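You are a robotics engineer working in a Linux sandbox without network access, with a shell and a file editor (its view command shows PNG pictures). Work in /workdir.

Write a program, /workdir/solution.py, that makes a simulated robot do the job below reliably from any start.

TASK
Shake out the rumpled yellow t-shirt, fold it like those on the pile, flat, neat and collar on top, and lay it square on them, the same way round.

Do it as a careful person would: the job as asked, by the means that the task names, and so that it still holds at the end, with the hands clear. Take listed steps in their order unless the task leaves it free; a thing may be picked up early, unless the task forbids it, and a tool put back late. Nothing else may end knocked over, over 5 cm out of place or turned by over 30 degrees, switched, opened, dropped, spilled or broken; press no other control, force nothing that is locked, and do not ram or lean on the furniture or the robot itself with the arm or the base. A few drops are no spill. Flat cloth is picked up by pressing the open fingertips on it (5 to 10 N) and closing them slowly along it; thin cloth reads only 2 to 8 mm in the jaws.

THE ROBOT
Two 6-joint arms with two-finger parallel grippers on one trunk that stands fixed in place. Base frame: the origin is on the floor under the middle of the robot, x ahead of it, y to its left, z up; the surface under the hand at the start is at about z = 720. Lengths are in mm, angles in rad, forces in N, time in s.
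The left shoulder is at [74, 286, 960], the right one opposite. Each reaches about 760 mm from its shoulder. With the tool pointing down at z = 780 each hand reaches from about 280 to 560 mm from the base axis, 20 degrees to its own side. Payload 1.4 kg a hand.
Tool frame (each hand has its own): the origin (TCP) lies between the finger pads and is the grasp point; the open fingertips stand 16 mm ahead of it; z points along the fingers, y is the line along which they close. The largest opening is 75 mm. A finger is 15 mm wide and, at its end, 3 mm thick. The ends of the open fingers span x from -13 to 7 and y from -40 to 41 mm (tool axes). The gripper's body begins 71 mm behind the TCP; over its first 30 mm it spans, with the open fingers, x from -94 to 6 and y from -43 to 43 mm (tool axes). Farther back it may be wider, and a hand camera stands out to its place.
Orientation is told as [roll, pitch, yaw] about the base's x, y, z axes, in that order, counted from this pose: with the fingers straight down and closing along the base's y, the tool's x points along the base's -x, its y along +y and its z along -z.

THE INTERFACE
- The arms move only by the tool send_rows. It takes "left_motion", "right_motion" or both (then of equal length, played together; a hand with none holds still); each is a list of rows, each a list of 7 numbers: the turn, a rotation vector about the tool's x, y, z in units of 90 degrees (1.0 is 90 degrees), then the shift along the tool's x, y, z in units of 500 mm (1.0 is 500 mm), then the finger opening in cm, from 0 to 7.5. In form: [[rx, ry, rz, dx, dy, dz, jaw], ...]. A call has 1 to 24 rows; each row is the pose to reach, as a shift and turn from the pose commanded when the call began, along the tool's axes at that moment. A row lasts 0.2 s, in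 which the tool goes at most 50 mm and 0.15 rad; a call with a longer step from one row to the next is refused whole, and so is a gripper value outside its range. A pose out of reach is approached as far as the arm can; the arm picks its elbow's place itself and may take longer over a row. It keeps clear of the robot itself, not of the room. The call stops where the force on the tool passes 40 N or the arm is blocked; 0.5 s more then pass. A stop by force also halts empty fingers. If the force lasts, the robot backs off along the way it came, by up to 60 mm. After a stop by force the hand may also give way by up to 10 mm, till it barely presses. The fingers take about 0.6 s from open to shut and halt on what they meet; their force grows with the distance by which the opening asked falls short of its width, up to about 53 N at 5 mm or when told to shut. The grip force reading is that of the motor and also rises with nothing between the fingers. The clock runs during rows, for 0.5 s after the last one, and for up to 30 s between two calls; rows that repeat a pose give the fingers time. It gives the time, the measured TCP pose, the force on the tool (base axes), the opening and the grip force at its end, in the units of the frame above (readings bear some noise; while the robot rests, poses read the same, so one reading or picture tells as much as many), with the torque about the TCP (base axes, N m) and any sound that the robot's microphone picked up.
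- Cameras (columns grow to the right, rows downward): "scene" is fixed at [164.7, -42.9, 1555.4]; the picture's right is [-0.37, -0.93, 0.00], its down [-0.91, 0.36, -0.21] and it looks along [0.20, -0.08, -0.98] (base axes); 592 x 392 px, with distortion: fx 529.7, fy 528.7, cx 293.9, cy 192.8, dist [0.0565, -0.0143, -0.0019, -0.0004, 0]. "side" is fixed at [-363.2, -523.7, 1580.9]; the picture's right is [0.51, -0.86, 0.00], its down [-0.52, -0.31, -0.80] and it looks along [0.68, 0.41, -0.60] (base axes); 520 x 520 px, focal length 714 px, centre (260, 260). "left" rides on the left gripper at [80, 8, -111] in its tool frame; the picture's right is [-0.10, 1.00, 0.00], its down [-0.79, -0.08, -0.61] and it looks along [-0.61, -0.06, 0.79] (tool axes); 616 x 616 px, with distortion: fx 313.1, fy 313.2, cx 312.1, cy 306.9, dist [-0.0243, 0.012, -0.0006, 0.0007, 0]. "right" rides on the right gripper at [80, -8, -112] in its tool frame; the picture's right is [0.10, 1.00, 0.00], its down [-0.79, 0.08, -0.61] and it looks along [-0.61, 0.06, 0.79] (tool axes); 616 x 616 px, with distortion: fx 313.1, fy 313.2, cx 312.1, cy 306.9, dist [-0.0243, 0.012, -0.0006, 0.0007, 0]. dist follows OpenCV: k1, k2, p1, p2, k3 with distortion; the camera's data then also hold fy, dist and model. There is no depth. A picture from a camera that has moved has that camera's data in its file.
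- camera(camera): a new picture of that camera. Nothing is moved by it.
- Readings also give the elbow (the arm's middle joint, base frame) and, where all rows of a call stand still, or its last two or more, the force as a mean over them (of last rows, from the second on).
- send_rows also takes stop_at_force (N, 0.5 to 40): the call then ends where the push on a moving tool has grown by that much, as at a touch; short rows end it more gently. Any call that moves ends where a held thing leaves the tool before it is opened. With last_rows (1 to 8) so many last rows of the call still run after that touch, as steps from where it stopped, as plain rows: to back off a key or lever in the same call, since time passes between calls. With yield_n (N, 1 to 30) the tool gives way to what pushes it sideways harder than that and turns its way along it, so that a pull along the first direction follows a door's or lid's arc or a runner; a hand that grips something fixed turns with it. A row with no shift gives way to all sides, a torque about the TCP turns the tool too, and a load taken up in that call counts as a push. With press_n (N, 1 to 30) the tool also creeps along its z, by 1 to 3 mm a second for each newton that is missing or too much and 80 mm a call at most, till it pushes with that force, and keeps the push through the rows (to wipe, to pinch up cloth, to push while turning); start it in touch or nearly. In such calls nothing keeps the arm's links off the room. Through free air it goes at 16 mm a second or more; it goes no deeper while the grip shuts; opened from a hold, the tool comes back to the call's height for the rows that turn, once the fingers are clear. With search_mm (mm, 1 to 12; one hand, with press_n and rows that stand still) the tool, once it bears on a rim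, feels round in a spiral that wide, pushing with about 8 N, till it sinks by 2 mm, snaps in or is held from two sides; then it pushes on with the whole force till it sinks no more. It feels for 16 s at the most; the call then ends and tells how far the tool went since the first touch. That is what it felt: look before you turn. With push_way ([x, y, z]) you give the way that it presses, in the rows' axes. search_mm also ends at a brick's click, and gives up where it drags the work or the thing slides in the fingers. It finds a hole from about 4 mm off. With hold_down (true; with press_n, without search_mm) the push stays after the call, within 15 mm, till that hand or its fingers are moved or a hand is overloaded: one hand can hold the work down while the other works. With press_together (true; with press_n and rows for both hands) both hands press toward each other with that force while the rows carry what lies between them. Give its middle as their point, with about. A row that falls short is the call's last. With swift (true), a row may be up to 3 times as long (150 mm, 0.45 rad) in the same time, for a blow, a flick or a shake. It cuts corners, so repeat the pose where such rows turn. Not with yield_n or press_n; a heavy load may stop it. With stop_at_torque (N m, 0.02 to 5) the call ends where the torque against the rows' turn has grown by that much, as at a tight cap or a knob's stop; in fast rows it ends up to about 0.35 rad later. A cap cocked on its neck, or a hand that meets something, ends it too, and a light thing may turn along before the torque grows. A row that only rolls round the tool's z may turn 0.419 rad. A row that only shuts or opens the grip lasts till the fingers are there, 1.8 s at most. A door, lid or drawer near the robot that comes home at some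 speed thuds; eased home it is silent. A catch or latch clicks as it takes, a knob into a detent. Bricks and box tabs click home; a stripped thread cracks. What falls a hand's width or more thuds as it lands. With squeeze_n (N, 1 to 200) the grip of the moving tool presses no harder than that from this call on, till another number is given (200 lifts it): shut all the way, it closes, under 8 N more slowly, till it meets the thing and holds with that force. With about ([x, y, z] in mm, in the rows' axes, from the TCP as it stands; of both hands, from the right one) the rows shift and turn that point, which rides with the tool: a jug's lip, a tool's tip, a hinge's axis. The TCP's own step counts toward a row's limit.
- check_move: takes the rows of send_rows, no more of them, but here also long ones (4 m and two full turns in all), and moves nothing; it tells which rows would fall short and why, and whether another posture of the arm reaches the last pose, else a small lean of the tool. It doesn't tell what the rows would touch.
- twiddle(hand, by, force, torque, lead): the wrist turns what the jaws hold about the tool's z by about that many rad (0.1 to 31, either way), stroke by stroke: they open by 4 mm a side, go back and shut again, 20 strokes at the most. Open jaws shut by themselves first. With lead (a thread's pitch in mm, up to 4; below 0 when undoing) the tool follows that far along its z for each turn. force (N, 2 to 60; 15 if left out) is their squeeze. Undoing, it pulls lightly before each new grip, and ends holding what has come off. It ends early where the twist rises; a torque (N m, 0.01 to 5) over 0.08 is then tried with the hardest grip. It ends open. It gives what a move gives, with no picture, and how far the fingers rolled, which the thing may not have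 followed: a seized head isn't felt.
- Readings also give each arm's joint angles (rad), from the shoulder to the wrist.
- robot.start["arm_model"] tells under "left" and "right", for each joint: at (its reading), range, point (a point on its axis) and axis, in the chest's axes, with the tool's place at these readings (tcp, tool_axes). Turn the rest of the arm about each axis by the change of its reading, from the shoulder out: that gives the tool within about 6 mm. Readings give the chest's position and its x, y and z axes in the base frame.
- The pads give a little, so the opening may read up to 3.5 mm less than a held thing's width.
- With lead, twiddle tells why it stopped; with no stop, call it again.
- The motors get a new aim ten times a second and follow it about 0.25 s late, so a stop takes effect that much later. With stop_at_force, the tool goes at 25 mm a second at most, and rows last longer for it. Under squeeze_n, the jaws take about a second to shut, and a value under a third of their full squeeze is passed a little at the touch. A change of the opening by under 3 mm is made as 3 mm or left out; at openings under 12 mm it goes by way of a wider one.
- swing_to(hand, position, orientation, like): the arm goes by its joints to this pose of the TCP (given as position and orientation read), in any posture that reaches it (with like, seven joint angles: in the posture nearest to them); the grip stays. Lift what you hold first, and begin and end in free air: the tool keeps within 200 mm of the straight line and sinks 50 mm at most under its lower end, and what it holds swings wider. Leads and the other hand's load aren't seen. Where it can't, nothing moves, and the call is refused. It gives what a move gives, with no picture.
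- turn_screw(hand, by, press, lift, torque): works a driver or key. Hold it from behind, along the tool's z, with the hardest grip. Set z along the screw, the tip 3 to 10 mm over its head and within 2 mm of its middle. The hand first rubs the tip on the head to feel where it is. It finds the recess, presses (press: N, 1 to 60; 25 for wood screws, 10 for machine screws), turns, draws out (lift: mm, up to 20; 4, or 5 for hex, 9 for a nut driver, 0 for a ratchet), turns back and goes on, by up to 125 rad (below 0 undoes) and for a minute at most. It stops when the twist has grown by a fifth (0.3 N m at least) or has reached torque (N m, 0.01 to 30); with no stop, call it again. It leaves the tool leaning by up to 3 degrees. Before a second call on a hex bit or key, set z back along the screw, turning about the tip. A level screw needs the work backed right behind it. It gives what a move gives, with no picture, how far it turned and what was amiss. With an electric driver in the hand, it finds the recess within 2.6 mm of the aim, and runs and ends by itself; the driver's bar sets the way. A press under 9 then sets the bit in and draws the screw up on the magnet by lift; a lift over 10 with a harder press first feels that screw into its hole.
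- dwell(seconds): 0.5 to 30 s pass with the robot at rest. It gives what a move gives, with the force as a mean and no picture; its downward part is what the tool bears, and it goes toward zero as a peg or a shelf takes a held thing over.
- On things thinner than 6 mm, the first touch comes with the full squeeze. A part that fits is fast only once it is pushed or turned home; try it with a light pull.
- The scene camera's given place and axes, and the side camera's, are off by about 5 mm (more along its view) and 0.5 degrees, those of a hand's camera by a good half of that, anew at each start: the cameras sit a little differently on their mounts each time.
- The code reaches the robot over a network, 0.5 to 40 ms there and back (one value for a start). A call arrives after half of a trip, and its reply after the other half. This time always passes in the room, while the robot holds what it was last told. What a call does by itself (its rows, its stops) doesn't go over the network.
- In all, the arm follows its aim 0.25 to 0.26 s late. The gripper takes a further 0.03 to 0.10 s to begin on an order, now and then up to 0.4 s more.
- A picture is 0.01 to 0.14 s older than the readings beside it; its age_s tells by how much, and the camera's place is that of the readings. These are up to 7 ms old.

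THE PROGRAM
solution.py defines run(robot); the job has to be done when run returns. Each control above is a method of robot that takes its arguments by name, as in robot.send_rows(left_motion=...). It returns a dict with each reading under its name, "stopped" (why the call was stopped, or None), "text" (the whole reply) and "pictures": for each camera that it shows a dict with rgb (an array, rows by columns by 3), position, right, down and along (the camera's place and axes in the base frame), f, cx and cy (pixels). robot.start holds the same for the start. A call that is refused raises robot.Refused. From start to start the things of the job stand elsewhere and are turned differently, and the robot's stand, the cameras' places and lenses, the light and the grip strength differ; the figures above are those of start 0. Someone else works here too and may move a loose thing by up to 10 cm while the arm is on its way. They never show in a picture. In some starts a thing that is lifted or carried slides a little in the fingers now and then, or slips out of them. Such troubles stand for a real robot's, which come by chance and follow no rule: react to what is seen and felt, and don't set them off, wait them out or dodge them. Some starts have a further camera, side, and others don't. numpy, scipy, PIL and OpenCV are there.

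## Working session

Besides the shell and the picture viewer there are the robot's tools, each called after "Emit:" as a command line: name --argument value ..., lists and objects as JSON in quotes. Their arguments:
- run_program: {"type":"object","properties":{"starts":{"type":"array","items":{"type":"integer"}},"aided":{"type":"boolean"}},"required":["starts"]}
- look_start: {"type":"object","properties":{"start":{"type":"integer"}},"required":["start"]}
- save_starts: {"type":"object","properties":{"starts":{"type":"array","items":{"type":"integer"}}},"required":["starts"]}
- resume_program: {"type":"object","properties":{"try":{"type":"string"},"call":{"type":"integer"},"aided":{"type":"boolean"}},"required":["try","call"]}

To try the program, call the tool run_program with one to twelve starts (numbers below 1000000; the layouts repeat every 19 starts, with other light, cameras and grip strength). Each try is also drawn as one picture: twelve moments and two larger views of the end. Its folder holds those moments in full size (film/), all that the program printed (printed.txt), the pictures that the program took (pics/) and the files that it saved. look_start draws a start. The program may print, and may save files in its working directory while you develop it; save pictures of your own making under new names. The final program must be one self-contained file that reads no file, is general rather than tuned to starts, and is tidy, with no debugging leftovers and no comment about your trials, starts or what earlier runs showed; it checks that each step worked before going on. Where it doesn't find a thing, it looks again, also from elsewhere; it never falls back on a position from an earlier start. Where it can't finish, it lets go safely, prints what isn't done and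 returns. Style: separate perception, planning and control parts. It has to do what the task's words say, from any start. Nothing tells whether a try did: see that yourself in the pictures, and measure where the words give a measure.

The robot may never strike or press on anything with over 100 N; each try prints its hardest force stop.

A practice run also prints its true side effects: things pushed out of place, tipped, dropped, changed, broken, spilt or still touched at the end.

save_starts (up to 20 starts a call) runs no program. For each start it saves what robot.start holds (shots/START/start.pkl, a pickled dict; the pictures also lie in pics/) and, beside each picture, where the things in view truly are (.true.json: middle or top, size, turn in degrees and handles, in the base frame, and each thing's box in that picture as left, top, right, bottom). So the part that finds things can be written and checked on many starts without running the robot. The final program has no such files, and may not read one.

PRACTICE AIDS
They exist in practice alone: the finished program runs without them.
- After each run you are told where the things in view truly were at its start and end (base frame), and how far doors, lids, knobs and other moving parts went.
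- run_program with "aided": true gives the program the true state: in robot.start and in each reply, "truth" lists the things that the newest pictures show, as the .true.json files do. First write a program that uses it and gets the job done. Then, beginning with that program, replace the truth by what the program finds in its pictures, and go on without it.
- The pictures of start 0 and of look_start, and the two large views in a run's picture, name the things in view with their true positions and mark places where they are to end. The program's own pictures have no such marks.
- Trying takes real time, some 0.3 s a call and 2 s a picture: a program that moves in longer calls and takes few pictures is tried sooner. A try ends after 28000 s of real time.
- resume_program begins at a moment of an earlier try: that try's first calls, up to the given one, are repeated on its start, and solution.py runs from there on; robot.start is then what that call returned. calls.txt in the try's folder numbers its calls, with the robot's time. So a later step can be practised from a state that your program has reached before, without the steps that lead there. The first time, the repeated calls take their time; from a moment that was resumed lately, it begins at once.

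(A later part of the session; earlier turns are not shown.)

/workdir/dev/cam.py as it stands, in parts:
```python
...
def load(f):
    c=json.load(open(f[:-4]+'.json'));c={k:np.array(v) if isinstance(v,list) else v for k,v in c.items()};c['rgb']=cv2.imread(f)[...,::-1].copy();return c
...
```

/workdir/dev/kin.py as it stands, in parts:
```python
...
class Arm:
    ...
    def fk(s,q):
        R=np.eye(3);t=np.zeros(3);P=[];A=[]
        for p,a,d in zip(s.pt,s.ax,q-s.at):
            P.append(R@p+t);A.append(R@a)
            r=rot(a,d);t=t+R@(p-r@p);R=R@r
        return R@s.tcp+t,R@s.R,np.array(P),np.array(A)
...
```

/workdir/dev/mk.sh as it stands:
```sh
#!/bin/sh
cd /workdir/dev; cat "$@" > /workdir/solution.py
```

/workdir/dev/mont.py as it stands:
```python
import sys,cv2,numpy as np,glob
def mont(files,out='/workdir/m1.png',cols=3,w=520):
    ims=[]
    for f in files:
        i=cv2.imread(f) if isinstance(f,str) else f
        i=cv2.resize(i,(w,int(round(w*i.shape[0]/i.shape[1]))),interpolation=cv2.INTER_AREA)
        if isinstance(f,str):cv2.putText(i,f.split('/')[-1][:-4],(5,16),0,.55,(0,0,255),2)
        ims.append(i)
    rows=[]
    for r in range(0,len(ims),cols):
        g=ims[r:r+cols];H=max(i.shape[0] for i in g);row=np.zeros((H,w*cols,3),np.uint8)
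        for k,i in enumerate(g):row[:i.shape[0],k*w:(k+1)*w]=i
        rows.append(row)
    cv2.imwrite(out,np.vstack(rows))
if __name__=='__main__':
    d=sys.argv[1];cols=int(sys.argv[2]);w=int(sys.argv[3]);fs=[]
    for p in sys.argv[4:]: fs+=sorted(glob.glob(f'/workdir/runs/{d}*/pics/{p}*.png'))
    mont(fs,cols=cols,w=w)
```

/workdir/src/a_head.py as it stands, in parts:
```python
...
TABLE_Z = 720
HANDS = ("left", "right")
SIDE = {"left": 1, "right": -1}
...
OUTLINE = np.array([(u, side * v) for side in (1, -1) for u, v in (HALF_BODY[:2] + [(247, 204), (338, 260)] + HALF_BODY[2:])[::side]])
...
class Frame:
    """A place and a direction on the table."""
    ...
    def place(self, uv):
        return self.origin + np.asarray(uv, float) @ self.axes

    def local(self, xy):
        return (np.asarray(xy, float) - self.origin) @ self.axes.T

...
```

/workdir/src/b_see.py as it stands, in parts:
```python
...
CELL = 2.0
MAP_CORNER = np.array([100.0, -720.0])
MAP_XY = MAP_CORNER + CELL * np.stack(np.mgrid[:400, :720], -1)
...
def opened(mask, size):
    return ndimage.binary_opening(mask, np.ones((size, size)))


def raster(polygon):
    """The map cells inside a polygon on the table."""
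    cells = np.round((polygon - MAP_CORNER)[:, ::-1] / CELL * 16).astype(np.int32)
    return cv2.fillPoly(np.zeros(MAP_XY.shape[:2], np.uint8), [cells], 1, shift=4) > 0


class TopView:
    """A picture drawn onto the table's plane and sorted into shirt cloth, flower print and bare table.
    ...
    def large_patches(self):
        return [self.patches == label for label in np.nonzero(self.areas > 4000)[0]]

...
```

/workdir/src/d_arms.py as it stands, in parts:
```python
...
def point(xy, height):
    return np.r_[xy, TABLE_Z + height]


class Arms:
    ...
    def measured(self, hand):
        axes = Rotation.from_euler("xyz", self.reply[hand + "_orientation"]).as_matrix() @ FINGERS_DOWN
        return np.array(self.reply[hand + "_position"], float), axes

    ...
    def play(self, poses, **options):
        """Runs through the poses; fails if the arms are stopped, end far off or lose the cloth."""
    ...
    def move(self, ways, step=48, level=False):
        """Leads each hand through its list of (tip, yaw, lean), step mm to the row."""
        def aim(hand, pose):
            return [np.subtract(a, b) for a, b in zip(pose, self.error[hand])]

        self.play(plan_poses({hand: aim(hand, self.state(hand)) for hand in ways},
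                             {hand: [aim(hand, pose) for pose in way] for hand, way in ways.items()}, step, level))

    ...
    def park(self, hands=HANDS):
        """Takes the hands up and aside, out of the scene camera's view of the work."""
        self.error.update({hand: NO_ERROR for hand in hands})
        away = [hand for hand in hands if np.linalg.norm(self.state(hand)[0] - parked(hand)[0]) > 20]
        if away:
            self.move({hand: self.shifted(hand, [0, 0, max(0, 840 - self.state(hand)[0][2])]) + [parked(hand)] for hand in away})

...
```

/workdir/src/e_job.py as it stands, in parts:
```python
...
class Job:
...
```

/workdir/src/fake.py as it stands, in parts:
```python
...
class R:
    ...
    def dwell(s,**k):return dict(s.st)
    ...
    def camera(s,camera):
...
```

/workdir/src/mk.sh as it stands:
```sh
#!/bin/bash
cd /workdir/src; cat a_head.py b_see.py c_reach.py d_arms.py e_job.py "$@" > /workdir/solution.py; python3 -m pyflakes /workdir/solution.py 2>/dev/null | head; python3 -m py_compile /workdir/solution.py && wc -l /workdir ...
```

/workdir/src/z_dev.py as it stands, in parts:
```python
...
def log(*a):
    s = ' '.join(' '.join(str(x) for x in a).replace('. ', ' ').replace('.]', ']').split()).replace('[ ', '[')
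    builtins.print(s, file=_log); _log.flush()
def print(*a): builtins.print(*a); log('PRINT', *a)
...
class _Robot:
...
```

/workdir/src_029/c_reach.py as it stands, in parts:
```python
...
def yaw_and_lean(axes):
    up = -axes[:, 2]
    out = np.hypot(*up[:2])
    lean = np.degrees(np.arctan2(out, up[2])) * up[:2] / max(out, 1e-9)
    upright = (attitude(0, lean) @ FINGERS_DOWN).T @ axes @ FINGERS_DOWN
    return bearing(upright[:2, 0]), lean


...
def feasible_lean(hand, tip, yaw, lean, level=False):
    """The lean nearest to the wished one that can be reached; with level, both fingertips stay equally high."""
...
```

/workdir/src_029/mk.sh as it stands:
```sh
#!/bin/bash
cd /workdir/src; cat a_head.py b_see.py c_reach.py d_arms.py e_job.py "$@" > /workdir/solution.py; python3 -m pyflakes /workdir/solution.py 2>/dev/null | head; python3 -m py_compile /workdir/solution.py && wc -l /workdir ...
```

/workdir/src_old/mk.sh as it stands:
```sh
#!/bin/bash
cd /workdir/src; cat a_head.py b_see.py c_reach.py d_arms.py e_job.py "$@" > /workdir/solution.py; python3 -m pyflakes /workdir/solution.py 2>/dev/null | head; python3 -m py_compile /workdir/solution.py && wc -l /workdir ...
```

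```bash
cd /workdir/dev; cat > cal.py <<'E'
import sys,pickle,glob
exec(open('/workdir/src/a_head.py').read()+open('/workdir/src/b_see.py').read()+open('/workdir/src/c_reach.py').read())
np.set_printoptions(suppress=True,linewidth=200,precision=1)
def sdf(m): return CELL*ndimage.gaussian_filter(ndimage.distance_transform_edt(~m)-ndimage.distance_transform_edt(m)+np.where(m,.5,-.5),1)
def blob(view):
    f=ndimage.binary_fill_holes(ndimage.binary_closing(view.flower&view.cloth,iterations=2));return f
def prep(run):
    d=pickle.load(open(run+'/cal.pkl','rb'));v=TopView(d['scene']);cl=max(v.large_patches(),key=np.sum)
    G=[sdf(cl),sdf(blob(v)&cl)]
    for s in d['shots']:
        w=TopView(s['pic'],240);tb=ndimage.binary_dilation(opened(w.table,4),iterations=3)
        e=w.cloth&~ndimage.binary_erosion(w.cloth)&tb&(np.abs(G[0])<55)
        b=blob(w);e2=b&~ndimage.binary_erosion(b)&(np.abs(G[1])<50)&ndimage.binary_erosion(w.cloth,iterations=4)
        s['eye']=w.eye;s['rays']=[np.insert(MAP_XY[m][::2],2,TABLE_Z+3,axis=1)-w.eye for m in (e,e2)];del s['pic']
    d['G']=G;return d
def misses(d,s,t,R,about):
    eye=about+t+R.apply(s['eye']-about);o=[]
    for rays,G in zip(s['rays'],d['G']):
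        if len(rays)==0: continue
        w=R.apply(rays);p=eye[:2]+w[:,:2]*(TABLE_Z+3-eye[2])/w[:,2:]
        o.append((ndimage.map_coordinates(G,((p-MAP_CORNER)/CELL).T,order=1,mode='nearest')+1)*np.minimum(1,300/np.linalg.norm(w,axis=1)))
    return np.concatenate(o) if o else np.zeros(0)
def tip(s): return s['tcp'][0]+16*s['tcp'][1][:,2]
def single(d,s,e=np.zeros(6)):
    f=lambda e:misses(d,s,e[:3],Rotation.from_rotvec(e[3:],degrees=True),tip(s));n=len(f(e))
    if n<40: return e*np.nan,n,9
    for sc in (20,5,1.5): e=optimize.least_squares(lambda e:np.r_[sc*np.arctan(f(e)/sc)*np.sqrt(100/n),e/(30,30,30,8,8,8)],e).x
    return e,n,np.median(abs(f(e)))
def job(run):
    d=prep(run)
    for s in d['shots']: s['e'],s['n'],s['m']=single(d,s)
    pickle.dump(d,open(run+'/cal2.pkl','wb'))
if __name__=='__main__':
    from multiprocessing import Pool
    Pool(8).map(job,glob.glob('/workdir/runs/032_*'))
    d=pickle.load(open('/workdir/runs/032_start352/cal2.pkl','rb'))
    for s in d['shots']: print(s['hand'][0],np.round(s['want'][:4]).astype(int),s['want'][4],s['e'][:3].round(),s['e'][3:],s['n'],round(s['m'],1))
E
nproc; time python3 cal.py
```

```text
2
l [380 173 140 -90] (0, 0) [ 1. 25. -2.] [2.6 8.1 2.1] 211 0.3
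l [380 173  40 -90] (0, 0) [-6. 19. -2.] [8.4 0.6 5.1] 83 0.4
l [380 173 140 -90] (0, 0) [ 0. 24. -2.] [2.9 8.1 2.2] 205 0.4
l [500 173 270 -90] (0, 0) [-19.  29. -34.] [ 2.5 10.5  1.8] 155 0.3
l [620 173 250 -90] (0, 0) [ 10. -73.   4.] [20.6 16.4 -0.1] 101 0.6
l [500 173 140 -90] (0, 0) [-2. 23.  0.] [1.2 5.9 2.3] 245 0.4
l [380 173 140 -90] (0, 0) [16. 18.  8.] [1.3 5.4 2. ] 223 0.5
l [275 242 100 -90] (0, 0) [ -1.  12. -23.] [-1.3  5.1  3.4] 78 0.4
l [275 242  40 -90] (0, 0) [ 24. -21. -50.] [-6.9  2.6  6.3] 70 0.6
l [380 173 140 -90] (0, 0) [ 2. 26. -3.] [2.3 8.3 2.2] 214 0.4
l [380  71 140 -90] (0, 0) [ 5. 32. -1.] [4.4 7.2 1.9] 161 0.5
l [380 173 140 -90] (0, 0) [-0. 23. -2.] [3.1 8.2 2.1] 203 0.4
l [380 271 140 -90] (0, 0) [-3. 12. -3.] [0.9 8.5 1.8] 164 0.4
l [380 173 140 -90] (0, 0) [-1. 23. -3.] [3.1 7.3 2.1] 208 0.5
l [380 173 140 -45] (0, 0) [-1. 20.  1.] [2.3 8.  2.1] 222 0.4
l [380 173 140   0] (0, 0) [ 0. 18.  2.] [1.6 8.  1.8] 139 0.4
l [380 173 300 -45] (0, 0) [ 1. 24. -9.] [1.8 7.9 1.8] 276 0.3
l [330 131 300 -30] (0, 30) [ 2. 16. -3.] [1.8 8.7 1.5] 244 0.3
l [330 131 200 -30] (-25, 0) [  3.  30. -12.] [4.1 7.4 1.5] 143 0.3
l [330 131 200 -30] (0, -20) [ 9. 28.  7.] [4.1 7.  2.3] 201 0.4
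l [310   0 140   0] (0, 0) [11. 35.  1.] [5.4 6.8 1.9] 142 0.4
l [310   0  40   0] (0, 0) [ 9. 37.  2.] [5.2 6.5 1.6] 122 0.4
l [310   0 200   0] (-4, 4) [11. 33. -4.] [5.3 7.  1.8] 154 0.4
l [ 310 -130  300    0] (-4, 4) [108. -30. -28.] [14.7 20.7  0.3] 80 1.1
l [310 -30 200   0] (-4, 4) [11. 33. -5.] [5.8 6.5 1.9] 152 0.3
l [ 310 -130  140    0] (-4, 4) [ 220.  -17. -207.] [ 22.5 -16.5   1.7] 43 0.9
l [ 310 -210   70    0] (-12, 26) [ 23.  38. -15.] [5.6 4.1 1.3] 107 0.4
r [ 380 -111  140   90] (0, 0) [-4.  7. -3.] [ 0.4 -0.9 -3. ] 268 0.5
r [ 380 -111   40   90] (0, 0) [-5.  7.  1.] [-0.3 -0.7 -2.7] 107 0.5
r [ 380 -111  140   90] (0, 0) [-4.  8. -3.] [ 0.4 -0.8 -2.7] 256 0.5
r [ 500 -111  270   90] (0, 0) [-4. 10. -4.] [ 1.3  0.1 -2.4] 304 0.4
r [ 620 -111  250   90] (0, 0) [ -3.   8. -11.] [ 2.6  0.7 -1.8] 173 0.4
r [ 500 -111  140   90] (0, 0) [-5.  8. -2.] [ 0.5 -1.2 -3. ] 261 0.6
r [ 380 -111  140   90] (0, 0) [-5.  7. -3.] [ 0.1 -0.7 -2.8] 255 0.5
r [275 -42 100  90] (0, 0) [-5.  3. -4.] [ 1.2 -0.3 -2.9] 172 0.5
r [275 -42  40  90] (0, 0) [-3.  3. -2.] [ 1.  -0.1 -2.6] 99 0.5
r [ 380 -111  140   90] (0, 0) [-3.  6. -3.] [ 1.1 -0.5 -2.7] 256 0.4
r [380  -9 140  90] (0, 0) [-4.  9. -4.] [ 0.5 -0.5 -3.2] 188 0.7
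r [ 380 -111  140   90] (0, 0) [-4.  6. -3.] [ 0.9 -0.3 -2.7] 259 0.4
r [ 380 -209  140   90] (0, 0) [-3.  8. -3.] [ 0.9 -0.4 -2.6] 241 0.4
r [ 380 -111  140   90] (0, 0) [-4.  7. -2.] [ 0.6 -0.8 -2.7] 263 0.5
r [ 380 -111  140   45] (0, 0) [-3.  8. -1.] [ 0.6 -0.4 -2.3] 266 0.5
r [ 380 -111  140    0] (0, 0) [-1.  8. -4.] [ 0.7 -0.5 -2.3] 175 0.4
r [ 380 -111  300   45] (0, 0) [-1. 10. -2.] [ 0.8  0.2 -2.6] 334 0.3
r [330 -69 300  30] (0, -30) [-1.  7.  0.] [ 0.1  1.2 -2.1] 311 0.3
r [330 -69 200  30] (-25, 0) [-2.  9. -0.] [ 1.2  0.3 -2.5] 298 0.5
r [330 -69 200  30] (0, 20) [-2. 11. -3.] [ 0.6 -1.1 -2.5] 285 0.4
r [450   0 140   0] (0, 0) [-1.  8. -1.] [ 0.6  0.2 -2.2] 262 0.5
r [450   0  40   0] (0, 0) [-1.  7. -1.] [ 0.3 -0.  -2.7] 142 0.7
r [450   0 200   0] (0, -32) [-1.  9.  0.] [-0.4  1.5 -2.3] 218 0.5
r [ 450 -170  300    0] (0, -32) [1. 9. 1.] [ 0.4  1.4 -2.4] 292 0.4
r [450 -70 200   0] (0, -32) [1. 6. 1.] [ 0.3  1.6 -2.2] 291 0.5
r [ 450 -130  140    0] (0, -32) [-1.  8.  1.] [ 0.1  1.  -2.4] 286 0.6
r [ 450 -210   70    0] (4, -16) [ 0. 10.  1.] [-0.1 -0.4 -2.7] 188 0.6
real	0m26.451s
user	0m48.820s
sys	0m2.248s
```

```bash
cd /workdir/dev; cat > cal3.py <<'E'
from cal import *
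from kin import Arm
for run in sorted(glob.glob('/workdir/runs/032_*')):
    d=pickle.load(open(run+'/cal2.pkl','rb'))
    for hand in HANDS:
        A=Arm(d['model'][hand],np.array(d['chest']));S=[s for s in d['shots'] if s['hand']==hand];J=[];E=[];W=[]
        for s in S:
            t,R,P,ax=A.fk(np.array(s['q'])[A.J]);J.append(np.vstack([np.radians(1)*np.cross(ax,tip(s)-P).T,ax.T]));E.append(s['e']);W.append(s['n']>130 and s['m']<.8 and np.abs(s['e'][:3]).max()<50)
        J,E,W=map(np.array,(J,E,W));J=np.concatenate([J,np.tile(np.eye(6)[:,:3],(len(J),1,1))],2);w=np.array([1,1,.5,3,3,3])
        f=lambda x:np.r_[((J[W]@x-E[W])*w).ravel(),x/np.r_[[3]*6,[5]*3]]
        x=optimize.least_squares(f,np.zeros(9),loss='soft_l1',f_scale=2).x;r=E-J@x
        print('L%d'%(int(run[-3:])%19),hand[0],x,'rms',np.sqrt((r[W]**2).mean(0)),'sd',E[W].std(0)[:3],W.sum())
        print('    same',*[np.r_[S[i]['e'][:3],S[i]['e'][4]].round().astype(int) for i in (0,2,6,9,11,13)], 'low',*[(np.r_[r[i,:3]].round().astype(int),S[i]['n']) for i in (7,8)])
E
python3 cal3.py | sed 's/array//g; s/  */ /g'
```

```text
L3 l [ 0.3 -1.5 1.2 -0.2 2. -2.8 9.4 -16.8 -7.2] rms [2. 3.1 2.7 0.7 0.3 0.2] sd [1.8 3.8 2. ] 23
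 same [ 9 -12 -2 -2] [ 8 -13 -3 -2] [ 9 -11 -3 -2] [ 9 -12 -2 -2] [ 7 -12 -2 -2] [ 10 -12 -2 -2] low (([ 0, -2, 2]), 195) (([-2, -4, 3]), 122)
L3 r [-0. -0.4 0.8 0.9 -0.5 -2.7 13.6 -3.4 -5.3] rms [0.9 1.6 2.1 0.4 0.3 0.2] sd [1.3 2.5 2.4] 26
 same [ 8 -6 -6 1] [ 9 -7 -7 1] [ 8 -9 -7 1] [ 8 -6 -7 1] [ 7 -7 -7 1] [ 9 -8 -6 1] low (([ 1, -1, 1]), 191) (([ 1, -2, 0]), 106)
L4 l [-0.3 0.4 -1.2 3.3 0.6 -2.5 5.2 -3. -1.3] rms [1.7 1.8 2.7 0.5 0.5 0.2] sd [2.4 2.1 3.8] 23
 same [2 7 0 2] [2 6 2 2] [5 5 7 1] [4 7 1 1] [0 6 3 2] [3 7 1 2] low (([-1, -1, 3]), 123) (([ 0, -5, 0]), 110)
L4 r [ 0.7 0.1 -0.4 -1.7 -0.1 0.5 -6.6 -8.7 1.8] rms [2. 1.5 1.1 0.4 0.4 0.3] sd [2.7 1.6 1.6] 25
 same [-1 0 1 -2] [ 2 -1 1 -1] [ 0 -1 1 -2] [-1 1 1 -2] [ 1 0 1 -1] [ 3 -2 2 -1] low (([ 4, -1, 1]), 123) (([ 6, -1, 5]), 88)
L6 l [ 0.7 -0.2 -0.6 -4.8 1.4 2.7 -23.3 3.2 1.6] rms [2.8 2.3 3.3 0.6 0.6 0.3] sd [4.5 5.4 4.7] 22
 same [-1 -8 5 -5] [ -2 -10 3 -6] [-6 -5 1 -4] [ 0 -8 5 -6] [ -3 -11 3 -6] [ -2 -10 2 -6] low (([ 1, -3, 2]), 107) (([ 1, -4, 1]), 80)
L6 r [ -0. -0.5 0.5 -2.3 -0.3 3.2 -8.7 -10.4 1.2] rms [1.6 1.9 2. 0.3 0.4 0.2] sd [1.4 2.8 2.2] 25
 same [-3 -8 2 -1] [-3 -7 1 -2] [-3 -7 1 -2] [-3 -7 1 -2] [-4 -6 2 -2] [-3 -7 2 -2] low (([ 2, -1, -3]), 133) (([ 0, -2, -1]), 64)
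L8 l [-0.1 0.8 -1.6 5.2 0. 0.7 18.8 2. -3.7] rms [3.5 2.4 3.6 0.8 0.7 0.2] sd [3.7 3.4 5.9] 22
 same [ 8 14 -2 3] [ 8 14 -2 3] [21 4 12 1] [ 9 14 -1 3] [ 7 13 -1 3] [ 8 14 -1 3] low (([-1, -1, 3]), 117) (([-21, -15, -13]), 75)
L8 r [-0.3 -0.6 0.1 0.2 -1.8 -1.7 2.4 -7.2 -4.2] rms [2.8 3.1 2.1 0.9 0.3 0.2] sd [3.1 2.4 2.9] 25
 same [ 2 -6 -3 0] [ 3 -6 -4 0] [ 3 -7 -3 0] [ 3 -6 -3 0] [ 3 -7 -3 0] [ 2 -7 -3 0] low (([7, 1, 7]), 147) (([ 8, -4, 10]), 124)
L10 l [-1.4 -0. -0.6 9. -1.2 0.6 32.2 2.6 -7.3] rms [5.7 2.2 5.2 0.5 1. 0.1] sd [7.4 6.2 8.6] 19
 same [ 1 25 -2 8] [ 0 24 -2 8] [16 18 8 5] [ 2 26 -3 8] [ 0 23 -2 8] [-1 23 -3 7] low (([ -1, -7, -20]), 78) (([ 24, -40, -46]), 70)
L10 r [ 0.4 0.1 0.3 -1. -0.2 3.2 -1.2 2.5 0.3] rms [1. 1.4 2. 0.4 0.4 0.2] sd [1.9 1.6 2.4] 25
 same [-4 7 -3 -1] [-4 8 -3 -1] [-5 7 -3 -1] [-3 6 -3 -1] [-4 6 -3 0] [-4 7 -2 -1] low (([ 0, -3, -2]), 172) (([ 2, -2, 0]), 99)
L11 l [-0.1 -0. -0.5 0.1 1.2 5. 2.9 -2.5 -2.3] rms [1.1 1.6 1.9 0.4 0.3 0.2] sd [2.5 2.7 1.6] 24
 same [ 4 0 0 -1] [ 4 0 -2 -2] [ 4 1 0 -1] [ 5 -1 0 -2] [ 3 0 -1 -1] [ 5 1 0 -1] low (([-3, -3, 2]), 87) (([ -2, -17, -10]), 46)
L11 r [-0.3 0.5 -0.1 -1. 0.1 7.1 5. -2.9 2.9] rms [1.7 2.4 2.2 0.5 0.3 0.2] sd [3.8 2. 2.7] 22
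 same [ 3 -3 0 -1] [ 4 -2 -1 -1] [ 2 -4 -2 -1] [ 3 -2 -2 -1] [ 2 -2 -3 -1] [ 3 -3 -1 -1] low (([-5, 12, -5]), 105) (([ 2, -5, -15]), 63)
L15 l [ 0.7 1. -2.3 4.9 -0.3 -0.2 16.8 15. 0.7] rms [3.5 2. 3.1 0.4 0.5 0.2] sd [3.9 3.7 4.8] 24
 same [ 9 16 8 3] [ 9 15 6 4] [ 8 17 8 4] [10 14 8 3] [ 5 13 4 3] [ 7 14 4 2] low (([ 1, 1, -7]), 159) (([ 0, -1, -3]), 121)
L15 r [-0.3 0.6 -2.4 7.1 1.9 -2.3 18.6 2.6 -6.2] rms [6.4 3.7 5.8 1. 1.2 0.4] sd [8.6 6.2 7.8] 25
 same [ 12 -18 1 2] [ 13 -18 2 2] [36 -4 24 -1] [ 14 -17 3 2] [ 16 -13 4 1] [ 13 -18 2 2] low (([10, 0, 2]), 189) (([ 2, -9, -5]), 101)
L17 l [ 0.5 -0.4 -0.1 3.3 0.4 -0.5 18.6 11.6 -5.6] rms [1.2 1.6 2.6 0.5 0.5 0.2] sd [1.6 4.7 3.6] 25
 same [ 6 13 -3 2] [ 6 12 -3 2] [ 5 14 -3 3] [ 7 12 -3 2] [ 4 12 -2 2] [ 7 13 -2 2] low (([ 1, -1, 3]), 176) (([1, 0, 5]), 140)
L17 r [ 0.6 0.1 -0.6 -0.4 1. -0.1 -1.5 5.6 3.3] rms [1.5 1.7 1.9 0.3 0.3 0.2] sd [1.9 1.6 1.4] 26
 same [ 2 9 4 -2] [ 2 10 3 -2] [ 3 8 4 -1] [ 1 11 4 -2] [ 2 10 4 -2] [ 3 9 4 -2] low (([ 1, -1, -1]), 213) (([ 3, -1, 4]), 144)
```

```bash
cd /workdir/dev; cat > cal4.py <<'E'
from cal import *
from mont import mont
ims=[]
for st,hand in ((352,'left'),(357,'right'),(350,'left')):
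    d=pickle.load(open(f'/workdir/runs/032_start{st}/cal.pkl','rb'));S=[s for s in d['shots'] if s['hand']==hand]
    for i in (0,3,4,5,6,7,8,9): print(st,i,np.round(S[i]['q'],2).tolist(),tip(S[i]).round(),S[i]['pic'].get('age_s'))
    a,b=S[0]['pic']['rgb'],S[6]['pic']['rgb'];ims.append((a//2+b//2)[...,::-1].copy())
mont(ims,cols=3,w=600)
E
python3 cal4.py
```

```text
352 0 [0.49, 0.41, 0.0, 1.75, 0.98, 1.57, -1.08] [380. 174. 860.] 0.033
352 3 [0.38, 0.66, 0.0, 0.84, 1.33, 1.57, -1.2] [528. 161. 997.] 0.029
352 4 [0.32, 0.86, 0.0, 0.68, 1.09, 1.65, -1.27] [621. 171. 970.] 0.031
352 5 [0.37, 0.85, 0.0, 1.01, 1.26, 1.57, -1.21] [503. 173. 863.] 0.046
352 6 [0.49, 0.42, 0.0, 1.74, 1.0, 1.57, -1.08] [381. 174. 859.] 0.039
352 7 [0.45, 0.05, 0.0, 2.39, 0.72, 1.57, -1.12] [272. 243. 820.] 0.031
352 8 [0.44, 0.24, 0.0, 2.48, 0.41, 1.57, -1.13] [276. 242. 761.] 0.046
352 9 [0.48, 0.41, 0.0, 1.75, 0.98, 1.57, -1.09] [382. 176. 861.] 0.038
357 0 [0.7, 0.62, 0.0, 1.42, 1.1, 1.57, -0.86] [380. -70. 861.] 0.11
357 3 [0.57, 0.74, 0.0, 0.71, 1.36, 1.6, -1.01] [500. -68. 992.] 0.125
357 4 [0.45, 0.88, 0.0, 0.69, 0.95, 1.57, -1.11] [619. -71. 969.] 0.124
357 5 [0.56, 1.03, 0.0, 0.7, 1.34, 1.57, -1.02] [501. -70. 861.] 0.114
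357 6 [0.71, 0.64, 0.0, 1.4, 1.12, 1.57, -0.87] [378. -71. 859.] 0.126
357 7 [0.96, 0.51, 0.0, 1.78, 0.86, 1.57, -0.62] [274. -40. 820.] 0.126
357 8 [0.96, 0.62, 0.0, 1.86, 0.66, 1.57, -0.61] [274. -40. 763.] 0.105
357 9 [0.71, 0.63, 0.0, 1.41, 1.1, 1.57, -0.87] [381. -70. 862.] 0.128
350 0 [0.74, 0.67, 0.0, 1.34, 1.13, 1.57, -0.83] [381.  54. 861.] 0.04
350 3 [0.61, 0.77, 0.0, 0.68, 1.35, 1.63, -0.98] [500.  53. 990.] 0.046
350 4 [0.49, 0.88, 0.0, 0.71, 0.9, 1.6, -1.09] [617.  54. 970.] 0.023
350 5 [0.59, 1.04, 0.0, 0.67, 1.32, 1.6, -0.98] [500.  54. 861.] 0.048
350 6 [0.74, 0.69, 0.0, 1.31, 1.15, 1.57, -0.83] [382.  54. 860.] 0.039
350 7 [0.45, 0.06, 0.0, 2.38, 0.7, 1.58, -1.12] [275. 242. 819.] 0.04
350 8 [0.45, 0.25, 0.0, 2.48, 0.41, 1.58, -1.12] [276. 241. 760.] 0.031
350 9 [0.73, 0.65, 0.0, 1.36, 1.12, 1.57, -0.84] [379.  57. 861.] 0.055
```

View /workdir/m1.png

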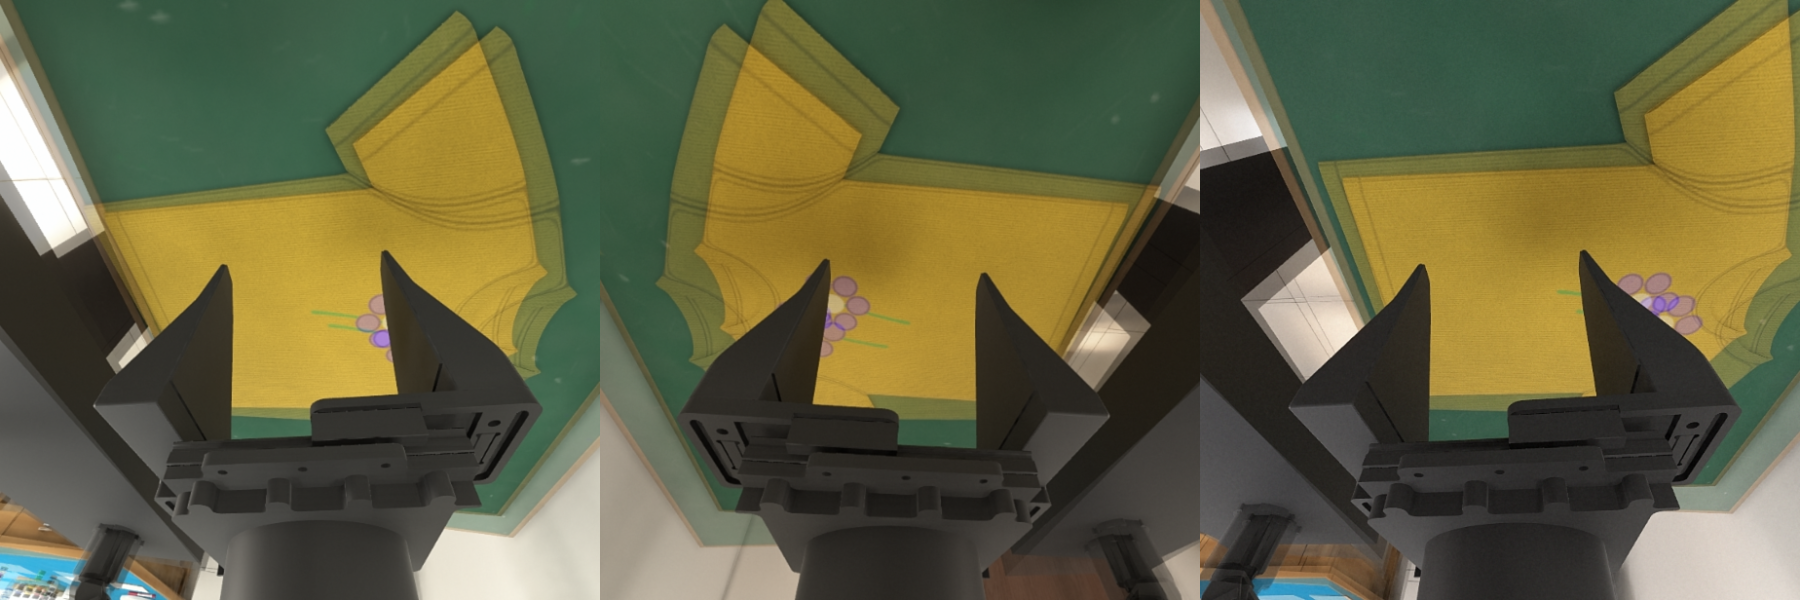

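```bash
cd /workdir/dev; cat > cal5.py <<'E'
from cal import *
for run in sorted(glob.glob('/workdir/runs/032_*')):
    d=pickle.load(open(run+'/cal2.pkl','rb'))
    for hand in HANDS:
        S=[s for s in d['shots'] if s['hand']==hand];o=f'L{int(run[-3:])%19} {hand[0]} '
        for i in (3,4,5,16,23):
            s=S[i];w=s['want'];p=point(w[:2],w[2]);ln=feasible_lean(hand,p,w[3],w[4]);e=s['e']-S[0]['e']
            o+=f"| e{s['q'][3]:.2f} w{s['q'][4]:.2f} d{np.linalg.norm(tip(s)-p):.0f} dl{np.linalg.norm(yaw_and_lean(s['tcp'][1])[1]-ln):.0f} E{np.nan_to_num(e[:3]).round().astype(int)} "
        print(o)
E
python3 cal5.py | sed 's/  */ /g'; grep -h "  !" ../runs/032_start352/log.txt ../runs/032_start357/log.txt | head
```

```text
Traceback (most recent call last):
  File "/workdir/dev/cal5.py", line 7, in <module>
    s=S[i];w=s['want'];p=point(w[:2],w[2]);ln=feasible_lean(hand,p,w[3],w[4]);e=s['e']-S[0]['e']
                         ^^^^^
NameError: name 'point' is not defined. Did you mean: 'print'?
```

```bash
cd /workdir/dev; sed -i 's/p=point(w\[:2\],w\[2\])/p=np.r_[w[:2],720+w[2]]/' cal5.py; python3 cal5.py | sed 's/  */ /g'
```

```text
L3 l | e0.82 w1.44 d1 dl0 E[-3 -3 2] | e0.70 w1.09 d4 dl0 E[-2 -3 -2] | e0.98 w1.28 d3 dl1 E[-1 1 -1] | e1.19 w1.45 d3 dl0 E[2 3 1] | e0.66 w1.38 d2 dl0 E[ 3 5 -5] 
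L3 r | e0.73 w1.45 d2 dl0 E[ 0 3 -3] | e0.67 w1.04 d3 dl0 E[ 1 2 -10] | e0.79 w1.36 d3 dl1 E[-2 -2 -2] | e1.11 w1.46 d4 dl0 E[ 1 -3 -1] | e0.98 w1.44 d3 dl0 E[0 2 0] 
L4 l | e0.69 w1.46 d3 dl1 E[-4 -1 -3] | e0.63 w1.05 d1 dl0 E[ -7 -2 -12] | e0.70 w1.41 d1 dl0 E[-2 1 -1] | e1.10 w1.45 d5 dl0 E[-2 -1 2] | e0.66 w1.38 d5 dl1 E[-1 1 -3] 
L4 r | e0.85 w1.44 d2 dl0 E[2 1 1] | e0.63 w1.15 d4 dl1 E[2 1 2] | e1.02 w1.26 d3 dl1 E[ 3 -3 -1] | e1.22 w1.45 d4 dl0 E[ 0 -1 2] | e0.96 w1.45 d4 dl1 E[-1 -2 3] 
L6 l | e0.80 w1.47 d3 dl0 E[ 4 -2 12] | e0.71 w1.08 d4 dl0 E[-10 7 2] | e0.96 w1.29 d3 dl0 E[-2 2 -1] | e1.19 w1.46 d3 dl0 E[-3 0 -1] | e0.65 w1.39 d4 dl1 E[-12 -13 12] 
L6 r | e0.74 w1.44 d4 dl1 E[0 3 1] | e0.69 w1.03 d6 dl1 E[ 1 -2 -3] | e0.79 w1.37 d3 dl1 E[-1 -1 -1] | e1.10 w1.47 d4 dl1 E[-1 4 1] | e0.96 w1.45 d3 dl0 E[1 2 5] 
L8 l | e0.68 w1.35 d2 dl0 E[ -7 -1 -13] | e0.71 w0.90 d3 dl0 E[ -2 -4 -17] | e0.67 w1.32 d1 dl0 E[-4 1 -2] | e0.95 w1.44 d3 dl1 E[-2 -1 1] | e0.72 w1.34 d3 dl1 E[ 1 1 -6] 
L8 r | e0.89 w1.47 d2 dl0 E[ 2 -1 0] | e0.67 w1.16 d4 dl0 E[3 0 0] | e1.18 w1.19 d5 dl0 E[ 2 -4 0] | e1.32 w1.44 d5 dl0 E[-2 2 3] | e0.96 w1.44 d5 dl0 E[-3 4 7] 
L10 l | e0.84 w1.33 d31 dl7 E[-20 4 -33] | e0.68 w1.09 d2 dl1 E[ 9 -98 5] | e1.01 w1.26 d5 dl1 E[-2 -2 2] | e1.21 w1.42 d12 dl2 E[ 1 -1 -7] | e0.69 w1.34 d4 dl1 E[107 -55 -27] 
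L10 r | e0.65 w1.49 d4 dl0 E[ 0 3 -1] | e0.66 w1.04 d3 dl0 E[ 0 1 -8] | e0.69 w1.41 d3 dl0 E[-2 1 0] | e1.08 w1.46 d3 dl0 E[2 3 0] | e0.99 w1.43 d6 dl0 E[5 2 3] 
L11 l | e0.73 w1.31 d4 dl0 E[-3 -1 1] | e0.69 w0.90 d4 dl1 E[-4 1 -4] | e0.68 w1.29 d4 dl1 E[0 2 0] | e0.90 w1.46 d5 dl1 E[ 0 -4 1] | e0.67 w1.38 d3 dl0 E[ 3 -4 1] 
L11 r | e0.90 w1.48 d2 dl0 E[-1 2 0] | e0.67 w1.20 d3 dl0 E[ 1 1 -2] | e1.20 w1.18 d1 dl0 E[ 1 -1 -1] | e1.33 w1.44 d4 dl1 E[4 5 2] | e0.99 w1.42 d7 dl0 E[10 2 4] 
L15 l | e0.92 w1.44 d3 dl0 E[-2 -7 -3] | e0.65 w1.18 d3 dl0 E[ -7 -5 -19] | e1.11 w1.22 d7 dl1 E[ 3 -1 -2] | e1.28 w1.45 d3 dl0 E[-7 -2 -3] | e0.59 w1.41 d4 dl0 E[ -7 4 -15] 
L15 r | e0.71 w1.36 d4 dl1 E[ -8 -1 -15] | e0.69 w0.95 d2 dl0 E[ -8 1 -21] | e0.69 w1.34 d2 dl0 E[-2 -3 -1] | e0.99 w1.45 d3 dl0 E[-6 0 -3] | e0.97 w1.43 d3 dl0 E[-12 16 -1] 
L17 l | e0.98 w1.44 d2 dl0 E[ 0 -3 0] | e0.67 w1.20 d2 dl0 E[ 0 -3 -7] | e1.21 w1.19 d3 dl1 E[ 0 2 -2] | e1.36 w1.43 d3 dl0 E[-1 1 2] | e0.68 w1.36 d1 dl0 E[ 2 9 -10] 
L17 r | e0.67 w1.29 d2 dl0 E[-2 0 1] | e0.65 w0.88 d4 dl1 E[-5 -1 -2] | e0.68 w1.24 d5 dl1 E[ 0 -3 0] | e0.85 w1.45 d5 dl1 E[-3 1 2] | e0.97 w1.44 d6 dl1 E[ 0 -3 -3] 
```

```bash
cd /workdir/src; cat > x6.py <<'E'

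import pickle
def run(robot):
    r = _Robot(robot); job = Job(r); A = job.arms
    A.park(); data = dict(model=robot.start['arm_model'], chest=robot.start['chest position'], shots=[])
    rep = robot.camera(camera='scene'); data['scene'] = rep['pictures']['scene']; data['truth'] = rep.get('truth')
    v = TopView(data['scene']); cl = max(v.large_patches(), key=np.sum); y0 = MAP_XY[cl].mean(0)[1]
    for hand in HANDS:
        s = SIDE[hand]; A.jaw[hand] = 75
        def go(x, z, step=48, lean=(0, 0)):
            try: A.move({hand: [(point((x, y0 + s * 142), z), -60 * s, lean)]}, step=step)
            except Failed as e: log('F', e)
        def shot(tag):
            rep = robot.camera(camera=hand)
            data['shots'].append(dict(hand=hand, want=tag, t=rep.get('time'), pic=rep['pictures'][hand], q=A.reply[hand + '_joint angles'], tcp=A.measured(hand)))
        go(380, 140); shot('first'); A.reply = robot.dwell(seconds=3); shot('first+3')
        go(620, 250); go(380, 140); shot('back')
        for k in (0.5, 0.5, 1, 2, 4): A.reply = robot.dwell(seconds=k); shot(f'dwell{k}')
        go(620, 250); go(380, 140); shot('back')
        for k in (1, 4, 10): A.play({hand: [A.command[hand]] * k}); shot(f'still{k}')
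        go(620, 250); go(380, 140, 12); shot('slow')
        go(380, 160); go(380, 140); shot('nudge z')
        go(620, 250); go(380, 140); shot('back')
        go(350, 140); go(380, 140); shot('nudge x')
        go(280, 140); go(380, 140); shot('from inside')
        go(620, 250, lean=(-55, 0)); go(380, 140); shot('back leaning')
        go(480, 140); shot('480'); A.reply = robot.dwell(seconds=4); shot('480+4')
        go(380, 140); shot('back 480')
        A.park()
    pickle.dump(data, open('cal.pkl', 'wb'))
E
bash mk.sh z_dev.py x6.py
```

```text
1118 /workdir/solution.py
```

Emit:
run_program --starts '[371,376]'

```text
start 371: the program ran to its end; ended at 118 s after 104 calls; force stops 0; side effects: none; picture: runs/033_start371/film.png
truly, at the start (base frame, mm): yellow t-shirt middle [401.0, 25.0, 722.0], its own corners (two of the hem, then the upper outer ends) [[159.0, 177.0, 722.0], [181.0, -156.0, 722.0], [532.0, -219.0, 723.0], [499.0, 284.0, 723.0]], the middle of its top edge [604.0, 38.0, 722.0], 100% lying open; folded yellow t-shirt middle [371.0, -388.0, 751.0], turned -89.0 degrees; folded yellow t-shirt middle [369.0, -385.0, 730.0], turned -91.0 degrees; checked tea towel middle [364.0, 460.0, 733.0], its own corners [[203.0, 354.0, 721.0], [487.0, 313.0, 721.0], [517.0, 566.0, 721.0], [240.0, 579.0, 721.0]], 48% lying open
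truly, at the end (base frame, mm): yellow t-shirt middle [401.0, 25.0, 722.0], its own corners (two of the hem, then the upper outer ends) [[159.0, 177.0, 722.0], [181.0, -156.0, 722.0], [532.0, -219.0, 723.0], [499.0, 284.0, 723.0]], the middle of its top edge [604.0, 38.0, 722.0], 100% lying open; folded yellow t-shirt middle [371.0, -388.0, 751.0], turned -89.0 degrees; folded yellow t-shirt middle [369.0, -385.0, 730.0], turned -91.0 degrees; checked tea towel middle [364.0, 460.0, 733.0], its own corners [[203.0, 354.0, 721.0], [487.0, 313.0, 721.0], [517.0, 566.0, 721.0], [240.0, 579.0, 721.0]], 48% lying open

start 376: the program ran to its end; ended at 118 s after 104 calls; force stops 0; side effects: none; picture: runs/033_start376/film.png
truly, at the start (base frame, mm): yellow t-shirt middle [397.0, 70.0, 722.0], its own corners (two of the hem, then the upper outer ends) [[159.0, 228.0, 722.0], [172.0, -105.0, 722.0], [521.0, -178.0, 723.0], [502.0, 327.0, 723.0]], the middle of its top edge [600.0, 78.0, 722.0], 100% lying open; folded yellow t-shirt middle [371.0, -338.0, 751.0], turned -89.0 degrees; folded yellow t-shirt middle [369.0, -335.0, 730.0], turned -91.0 degrees; checked tea towel middle [364.0, 510.0, 733.0], its own corners [[203.0, 404.0, 721.0], [487.0, 363.0, 721.0], [517.0, 616.0, 721.0], [240.0, 629.0, 721.0]], 48% lying open
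truly, at the end (base frame, mm): yellow t-shirt middle [397.0, 70.0, 722.0], its own corners (two of the hem, then the upper outer ends) [[159.0, 228.0, 722.0], [172.0, -105.0, 722.0], [521.0, -178.0, 723.0], [502.0, 327.0, 723.0]], the middle of its top edge [600.0, 78.0, 722.0], 100% lying open; folded yellow t-shirt middle [371.0, -338.0, 751.0], turned -89.0 degrees; folded yellow t-shirt middle [369.0, -335.0, 730.0], turned -91.0 degrees; checked tea towel middle [364.0, 510.0, 733.0], its own corners [[203.0, 404.0, 721.0], [487.0, 363.0, 721.0], [517.0, 616.0, 721.0], [240.0, 629.0, 721.0]], 48% lying open
```

```bash
cd /workdir/dev; cat > cal6.py <<'E'
from cal import *
for run in sorted(glob.glob('/workdir/runs/%s_*'%sys.argv[1])):
    job(run);d=pickle.load(open(run+'/cal2.pkl','rb'))
    for hand in HANDS:
        print(run[-3:],hand,*[f"{s['want']} {s['e'][:3].round().astype(int)}{s['e'][4]:.0f};" for s in d['shots'] if s['hand']==hand])
E
python3 cal6.py 033 | sed 's/  */ /g; s/\[ /[/g'
```

```text
371 left first [0 16 -5]7; first+3 [2 17 -4]8; back [16 12 6]6; dwell0.5 [1 17 -4]8; dwell0.5 [-1 16 -6]7; dwell1 [1 17 -4]8; dwell2 [-1 16 -6]7; dwell4 [-1 18 -8]6; back [15 12 5]6; still1 [1 17 -4]8; still4 [-2 18 -8]6; still10 [-2 18 -8]6; slow [-1 16 -6]7; nudge z [1 16 -3]8; back [11 11 2]5; nudge x [-1 15 -7]6; from inside [2 16 -4]7; back leaning [0 16 -6]7; 480 [-13 18 -13]10; 480+4 [-2 14 -5]8; back 480 [13 12 4]6;
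371 right first [-2 9 -4]-0; first+3 [-3 9 -4]-0; back [-5 8 -9]-2; dwell0.5 [-4 9 -9]-1; dwell0.5 [-2 8 -4]-0; dwell1 [-3 9 -8]-1; dwell2 [-3 9 -8]-1; dwell4 [-4 9 -9]-1; back [-4 9 -8]-1; still1 [-5 9 -8]-1; still4 [-2 9 -4]-0; still10 [-2 9 -4]-0; slow [-2 8 -4]-0; nudge z [-2 8 -3]-0; back [-4 9 -7]-1; nudge x [-4 11 -7]-1; from inside [-2 11 -3]-0; back leaning [-4 9 -8]-1; 480 [-4 10 -3]-0; 480+4 [-4 9 -3]-0; back 480 [-3 9 -4]0;
376 left first [6 -3 -8]3; first+3 [6 -4 -7]4; back [6 -4 -7]4; dwell0.5 [5 -4 -10]3; dwell0.5 [6 -4 -7]4; dwell1 [4 -5 -11]3; dwell2 [4 -5 -11]3; dwell4 [4 -5 -11]3; back [5 -5 -11]3; still1 [6 -4 -7]4; still4 [6 -4 -7]4; still10 [7 -4 -7]4; slow [5 -3 -8]4; nudge z [5 -4 -9]3; back [6 -5 -7]4; nudge x [6 -6 -7]4; from inside [7 -4 -7]4; back leaning [6 -4 -8]3; 480 [5 -6 -7]4; 480+4 [5 -6 -7]4; back 480 [3 -5 -11]3;
376 right first [13 -19 -2]3; first+3 [12 -18 -4]3; back [21 -15 3]2; dwell0.5 [12 -18 -3]3; dwell0.5 [11 -18 -4]3; dwell1 [11 -18 -4]3; dwell2 [11 -18 -4]3; dwell4 [11 -18 -4]3; back [14 -17 -2]3; still1 [12 -19 -4]3; still4 [13 -19 -2]4; still10 [12 -18 -4]3; slow [11 -19 -4]3; nudge z [12 -18 -3]3; back [18 -15 1]2; nudge x [14 -17 -1]4; from inside [12 -16 -4]3; back leaning [12 -17 -4]2; 480 [8 -62 -18]12; 480+4 [7 -18 -5]4; back 480 [29 -7 11]-1;
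```

```bash
cd /workdir/dev; cat > cal7.py <<'E'
from cal import *
TR={10:[[159,177],[181,-156],[532,-219],[499,284]],15:[[159,228],[172,-105],[521,-178],[502,327]]}
for run in sorted(glob.glob('/workdir/runs/03[23]_*'),key=lambda r:int(r[-3:])%19):
    d=pickle.load(open(run+'/cal2.pkl','rb'));L=int(run[-3:])%19
    T=np.array([t for t in d['truth'] if t['name']=='yellow t-shirt'][0]['own_corners'])[:,:2] if d['truth'] else np.array(TR[L])
    U=np.array([(0,166.5),(0,-166.5),(338,-260),(338,260)]);fr=Frame(*optimize.least_squares(lambda p:(Frame(*p).place(U)-T).ravel(),[200,0,0]).x)
    v=TopView(d['scene']);cl=max(v.large_patches(),key=np.sum);e=cl&~ndimage.binary_erosion(cl)&ndimage.binary_dilation(v.table,iterations=3);P=MAP_XY[e];c=P.mean(0)
    G=sdf(raster(fr.place(OUTLINE)));keep=(np.abs(fr.local(P)[:,1])>70)|(fr.local(P)[:,0]<100);P=P[keep]
    def tf(p,P): return c+p[:2]+(P-c)@np.array([[p[2],p[3]],[-p[3],p[2]]])/100+(P-c)
    p=optimize.least_squares(lambda p:ndimage.map_coordinates(G,((tf(p,P)-MAP_CORNER)/CELL).T,order=1)+1,np.zeros(4),loss='soft_l1').x
    o=f'L{L} {run[-3:]} scene {p}'
    for hand in HANDS:
        S=[s for s in d['shots'] if s['hand']==hand]
        for ii in (((2,9,11,13,14),(20,22)) if '032_' in run else ((1,4,5,6,7),)):
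            t=np.median([tf(p,(tip(S[i])+S[i]['e'][:3])[:2])-tip(S[i])[:2] for i in ii],0);a=np.median([S[i]['e'] for i in ii],0)
            o+=f" | {hand[0]} seen{a[:3].round().astype(int)} true{t.round().astype(int)}"
    print(o)
E
python3 cal7.py | sed 's/  */ /g; s/\[ /[/g'
```

```text
L3 345 scene [-0.4 6.7 0.2 -0. ] | l seen[9 -12 -2] true[9 -5] | l seen[13 -2 -3] true[12 5] | r seen[8 -7 -7] true[7 -1] | r seen[7 -9 -6] true[7 -2]
L4 346 scene [3.4 0.3 0. -0.5] | l seen[3 6 2] true[7 7] | l seen[3 9 2] true[6 10] | r seen[1 0 1] true[4 0] | r seen[-4 2 2] true[-1 2]
L6 348 scene [3.8 5.7 -0.2 -0.1] | l seen[-2 -10 3] true[2 -5] | l seen[-9 -17 4] true[-5 -11] | r seen[-3 -7 1] true[1 0] | r seen[-3 0 3] true[0 6]
L8 350 scene [0.1 2.1 -0.8 0.4] | l seen[8 14 -1] true[8 14] | l seen[6 14 -1] true[7 15] | r seen[3 -6 -3] true[4 -3] | r seen[-1 -3 0] true[-1 -2]
L10 371 scene [3.2 -3.2 0.4 0.6] | l seen[-1 17 -6] true[1 14] | r seen[-3 9 -8] true[0 5]
L10 352 scene [5.6 -6.2 0. -0.1] | l seen[0 23 -2] true[6 17] | l seen[11 34 -1] true[17 28] | r seen[-4 7 -3] true[2 1] | r seen[-1 8 0] true[5 2]
L11 353 scene [-4.5 4.1 -0.3 0. ] | l seen[5 0 0] true[1 3] | l seen[8 -5 1] true[4 -1] | r seen[3 -2 -1] true[-1 2] | r seen[10 -1 -2] true[6 3]
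L15 376 scene [-2.5 3.5 0.4 -0.5] | l seen[4 -5 -11] true[2 0] | r seen[11 -18 -4] true[8 -15]
L15 357 scene [-4.1 -1.4 -1. 0.1] | l seen[7 14 6] true[3 10] | l seen[2 20 6] true[0 19] | r seen[13 -17 3] true[10 -17] | r seen[0 -15 -5] true[-4 -16]
L17 359 scene [0.3 -8.6 -0.4 -0.3] | l seen[7 12 -2] true[8 3] | l seen[7 24 -2] true[7 16] | r seen[2 10 4] true[2 2] | r seen[0 10 4] true[0 1]
```

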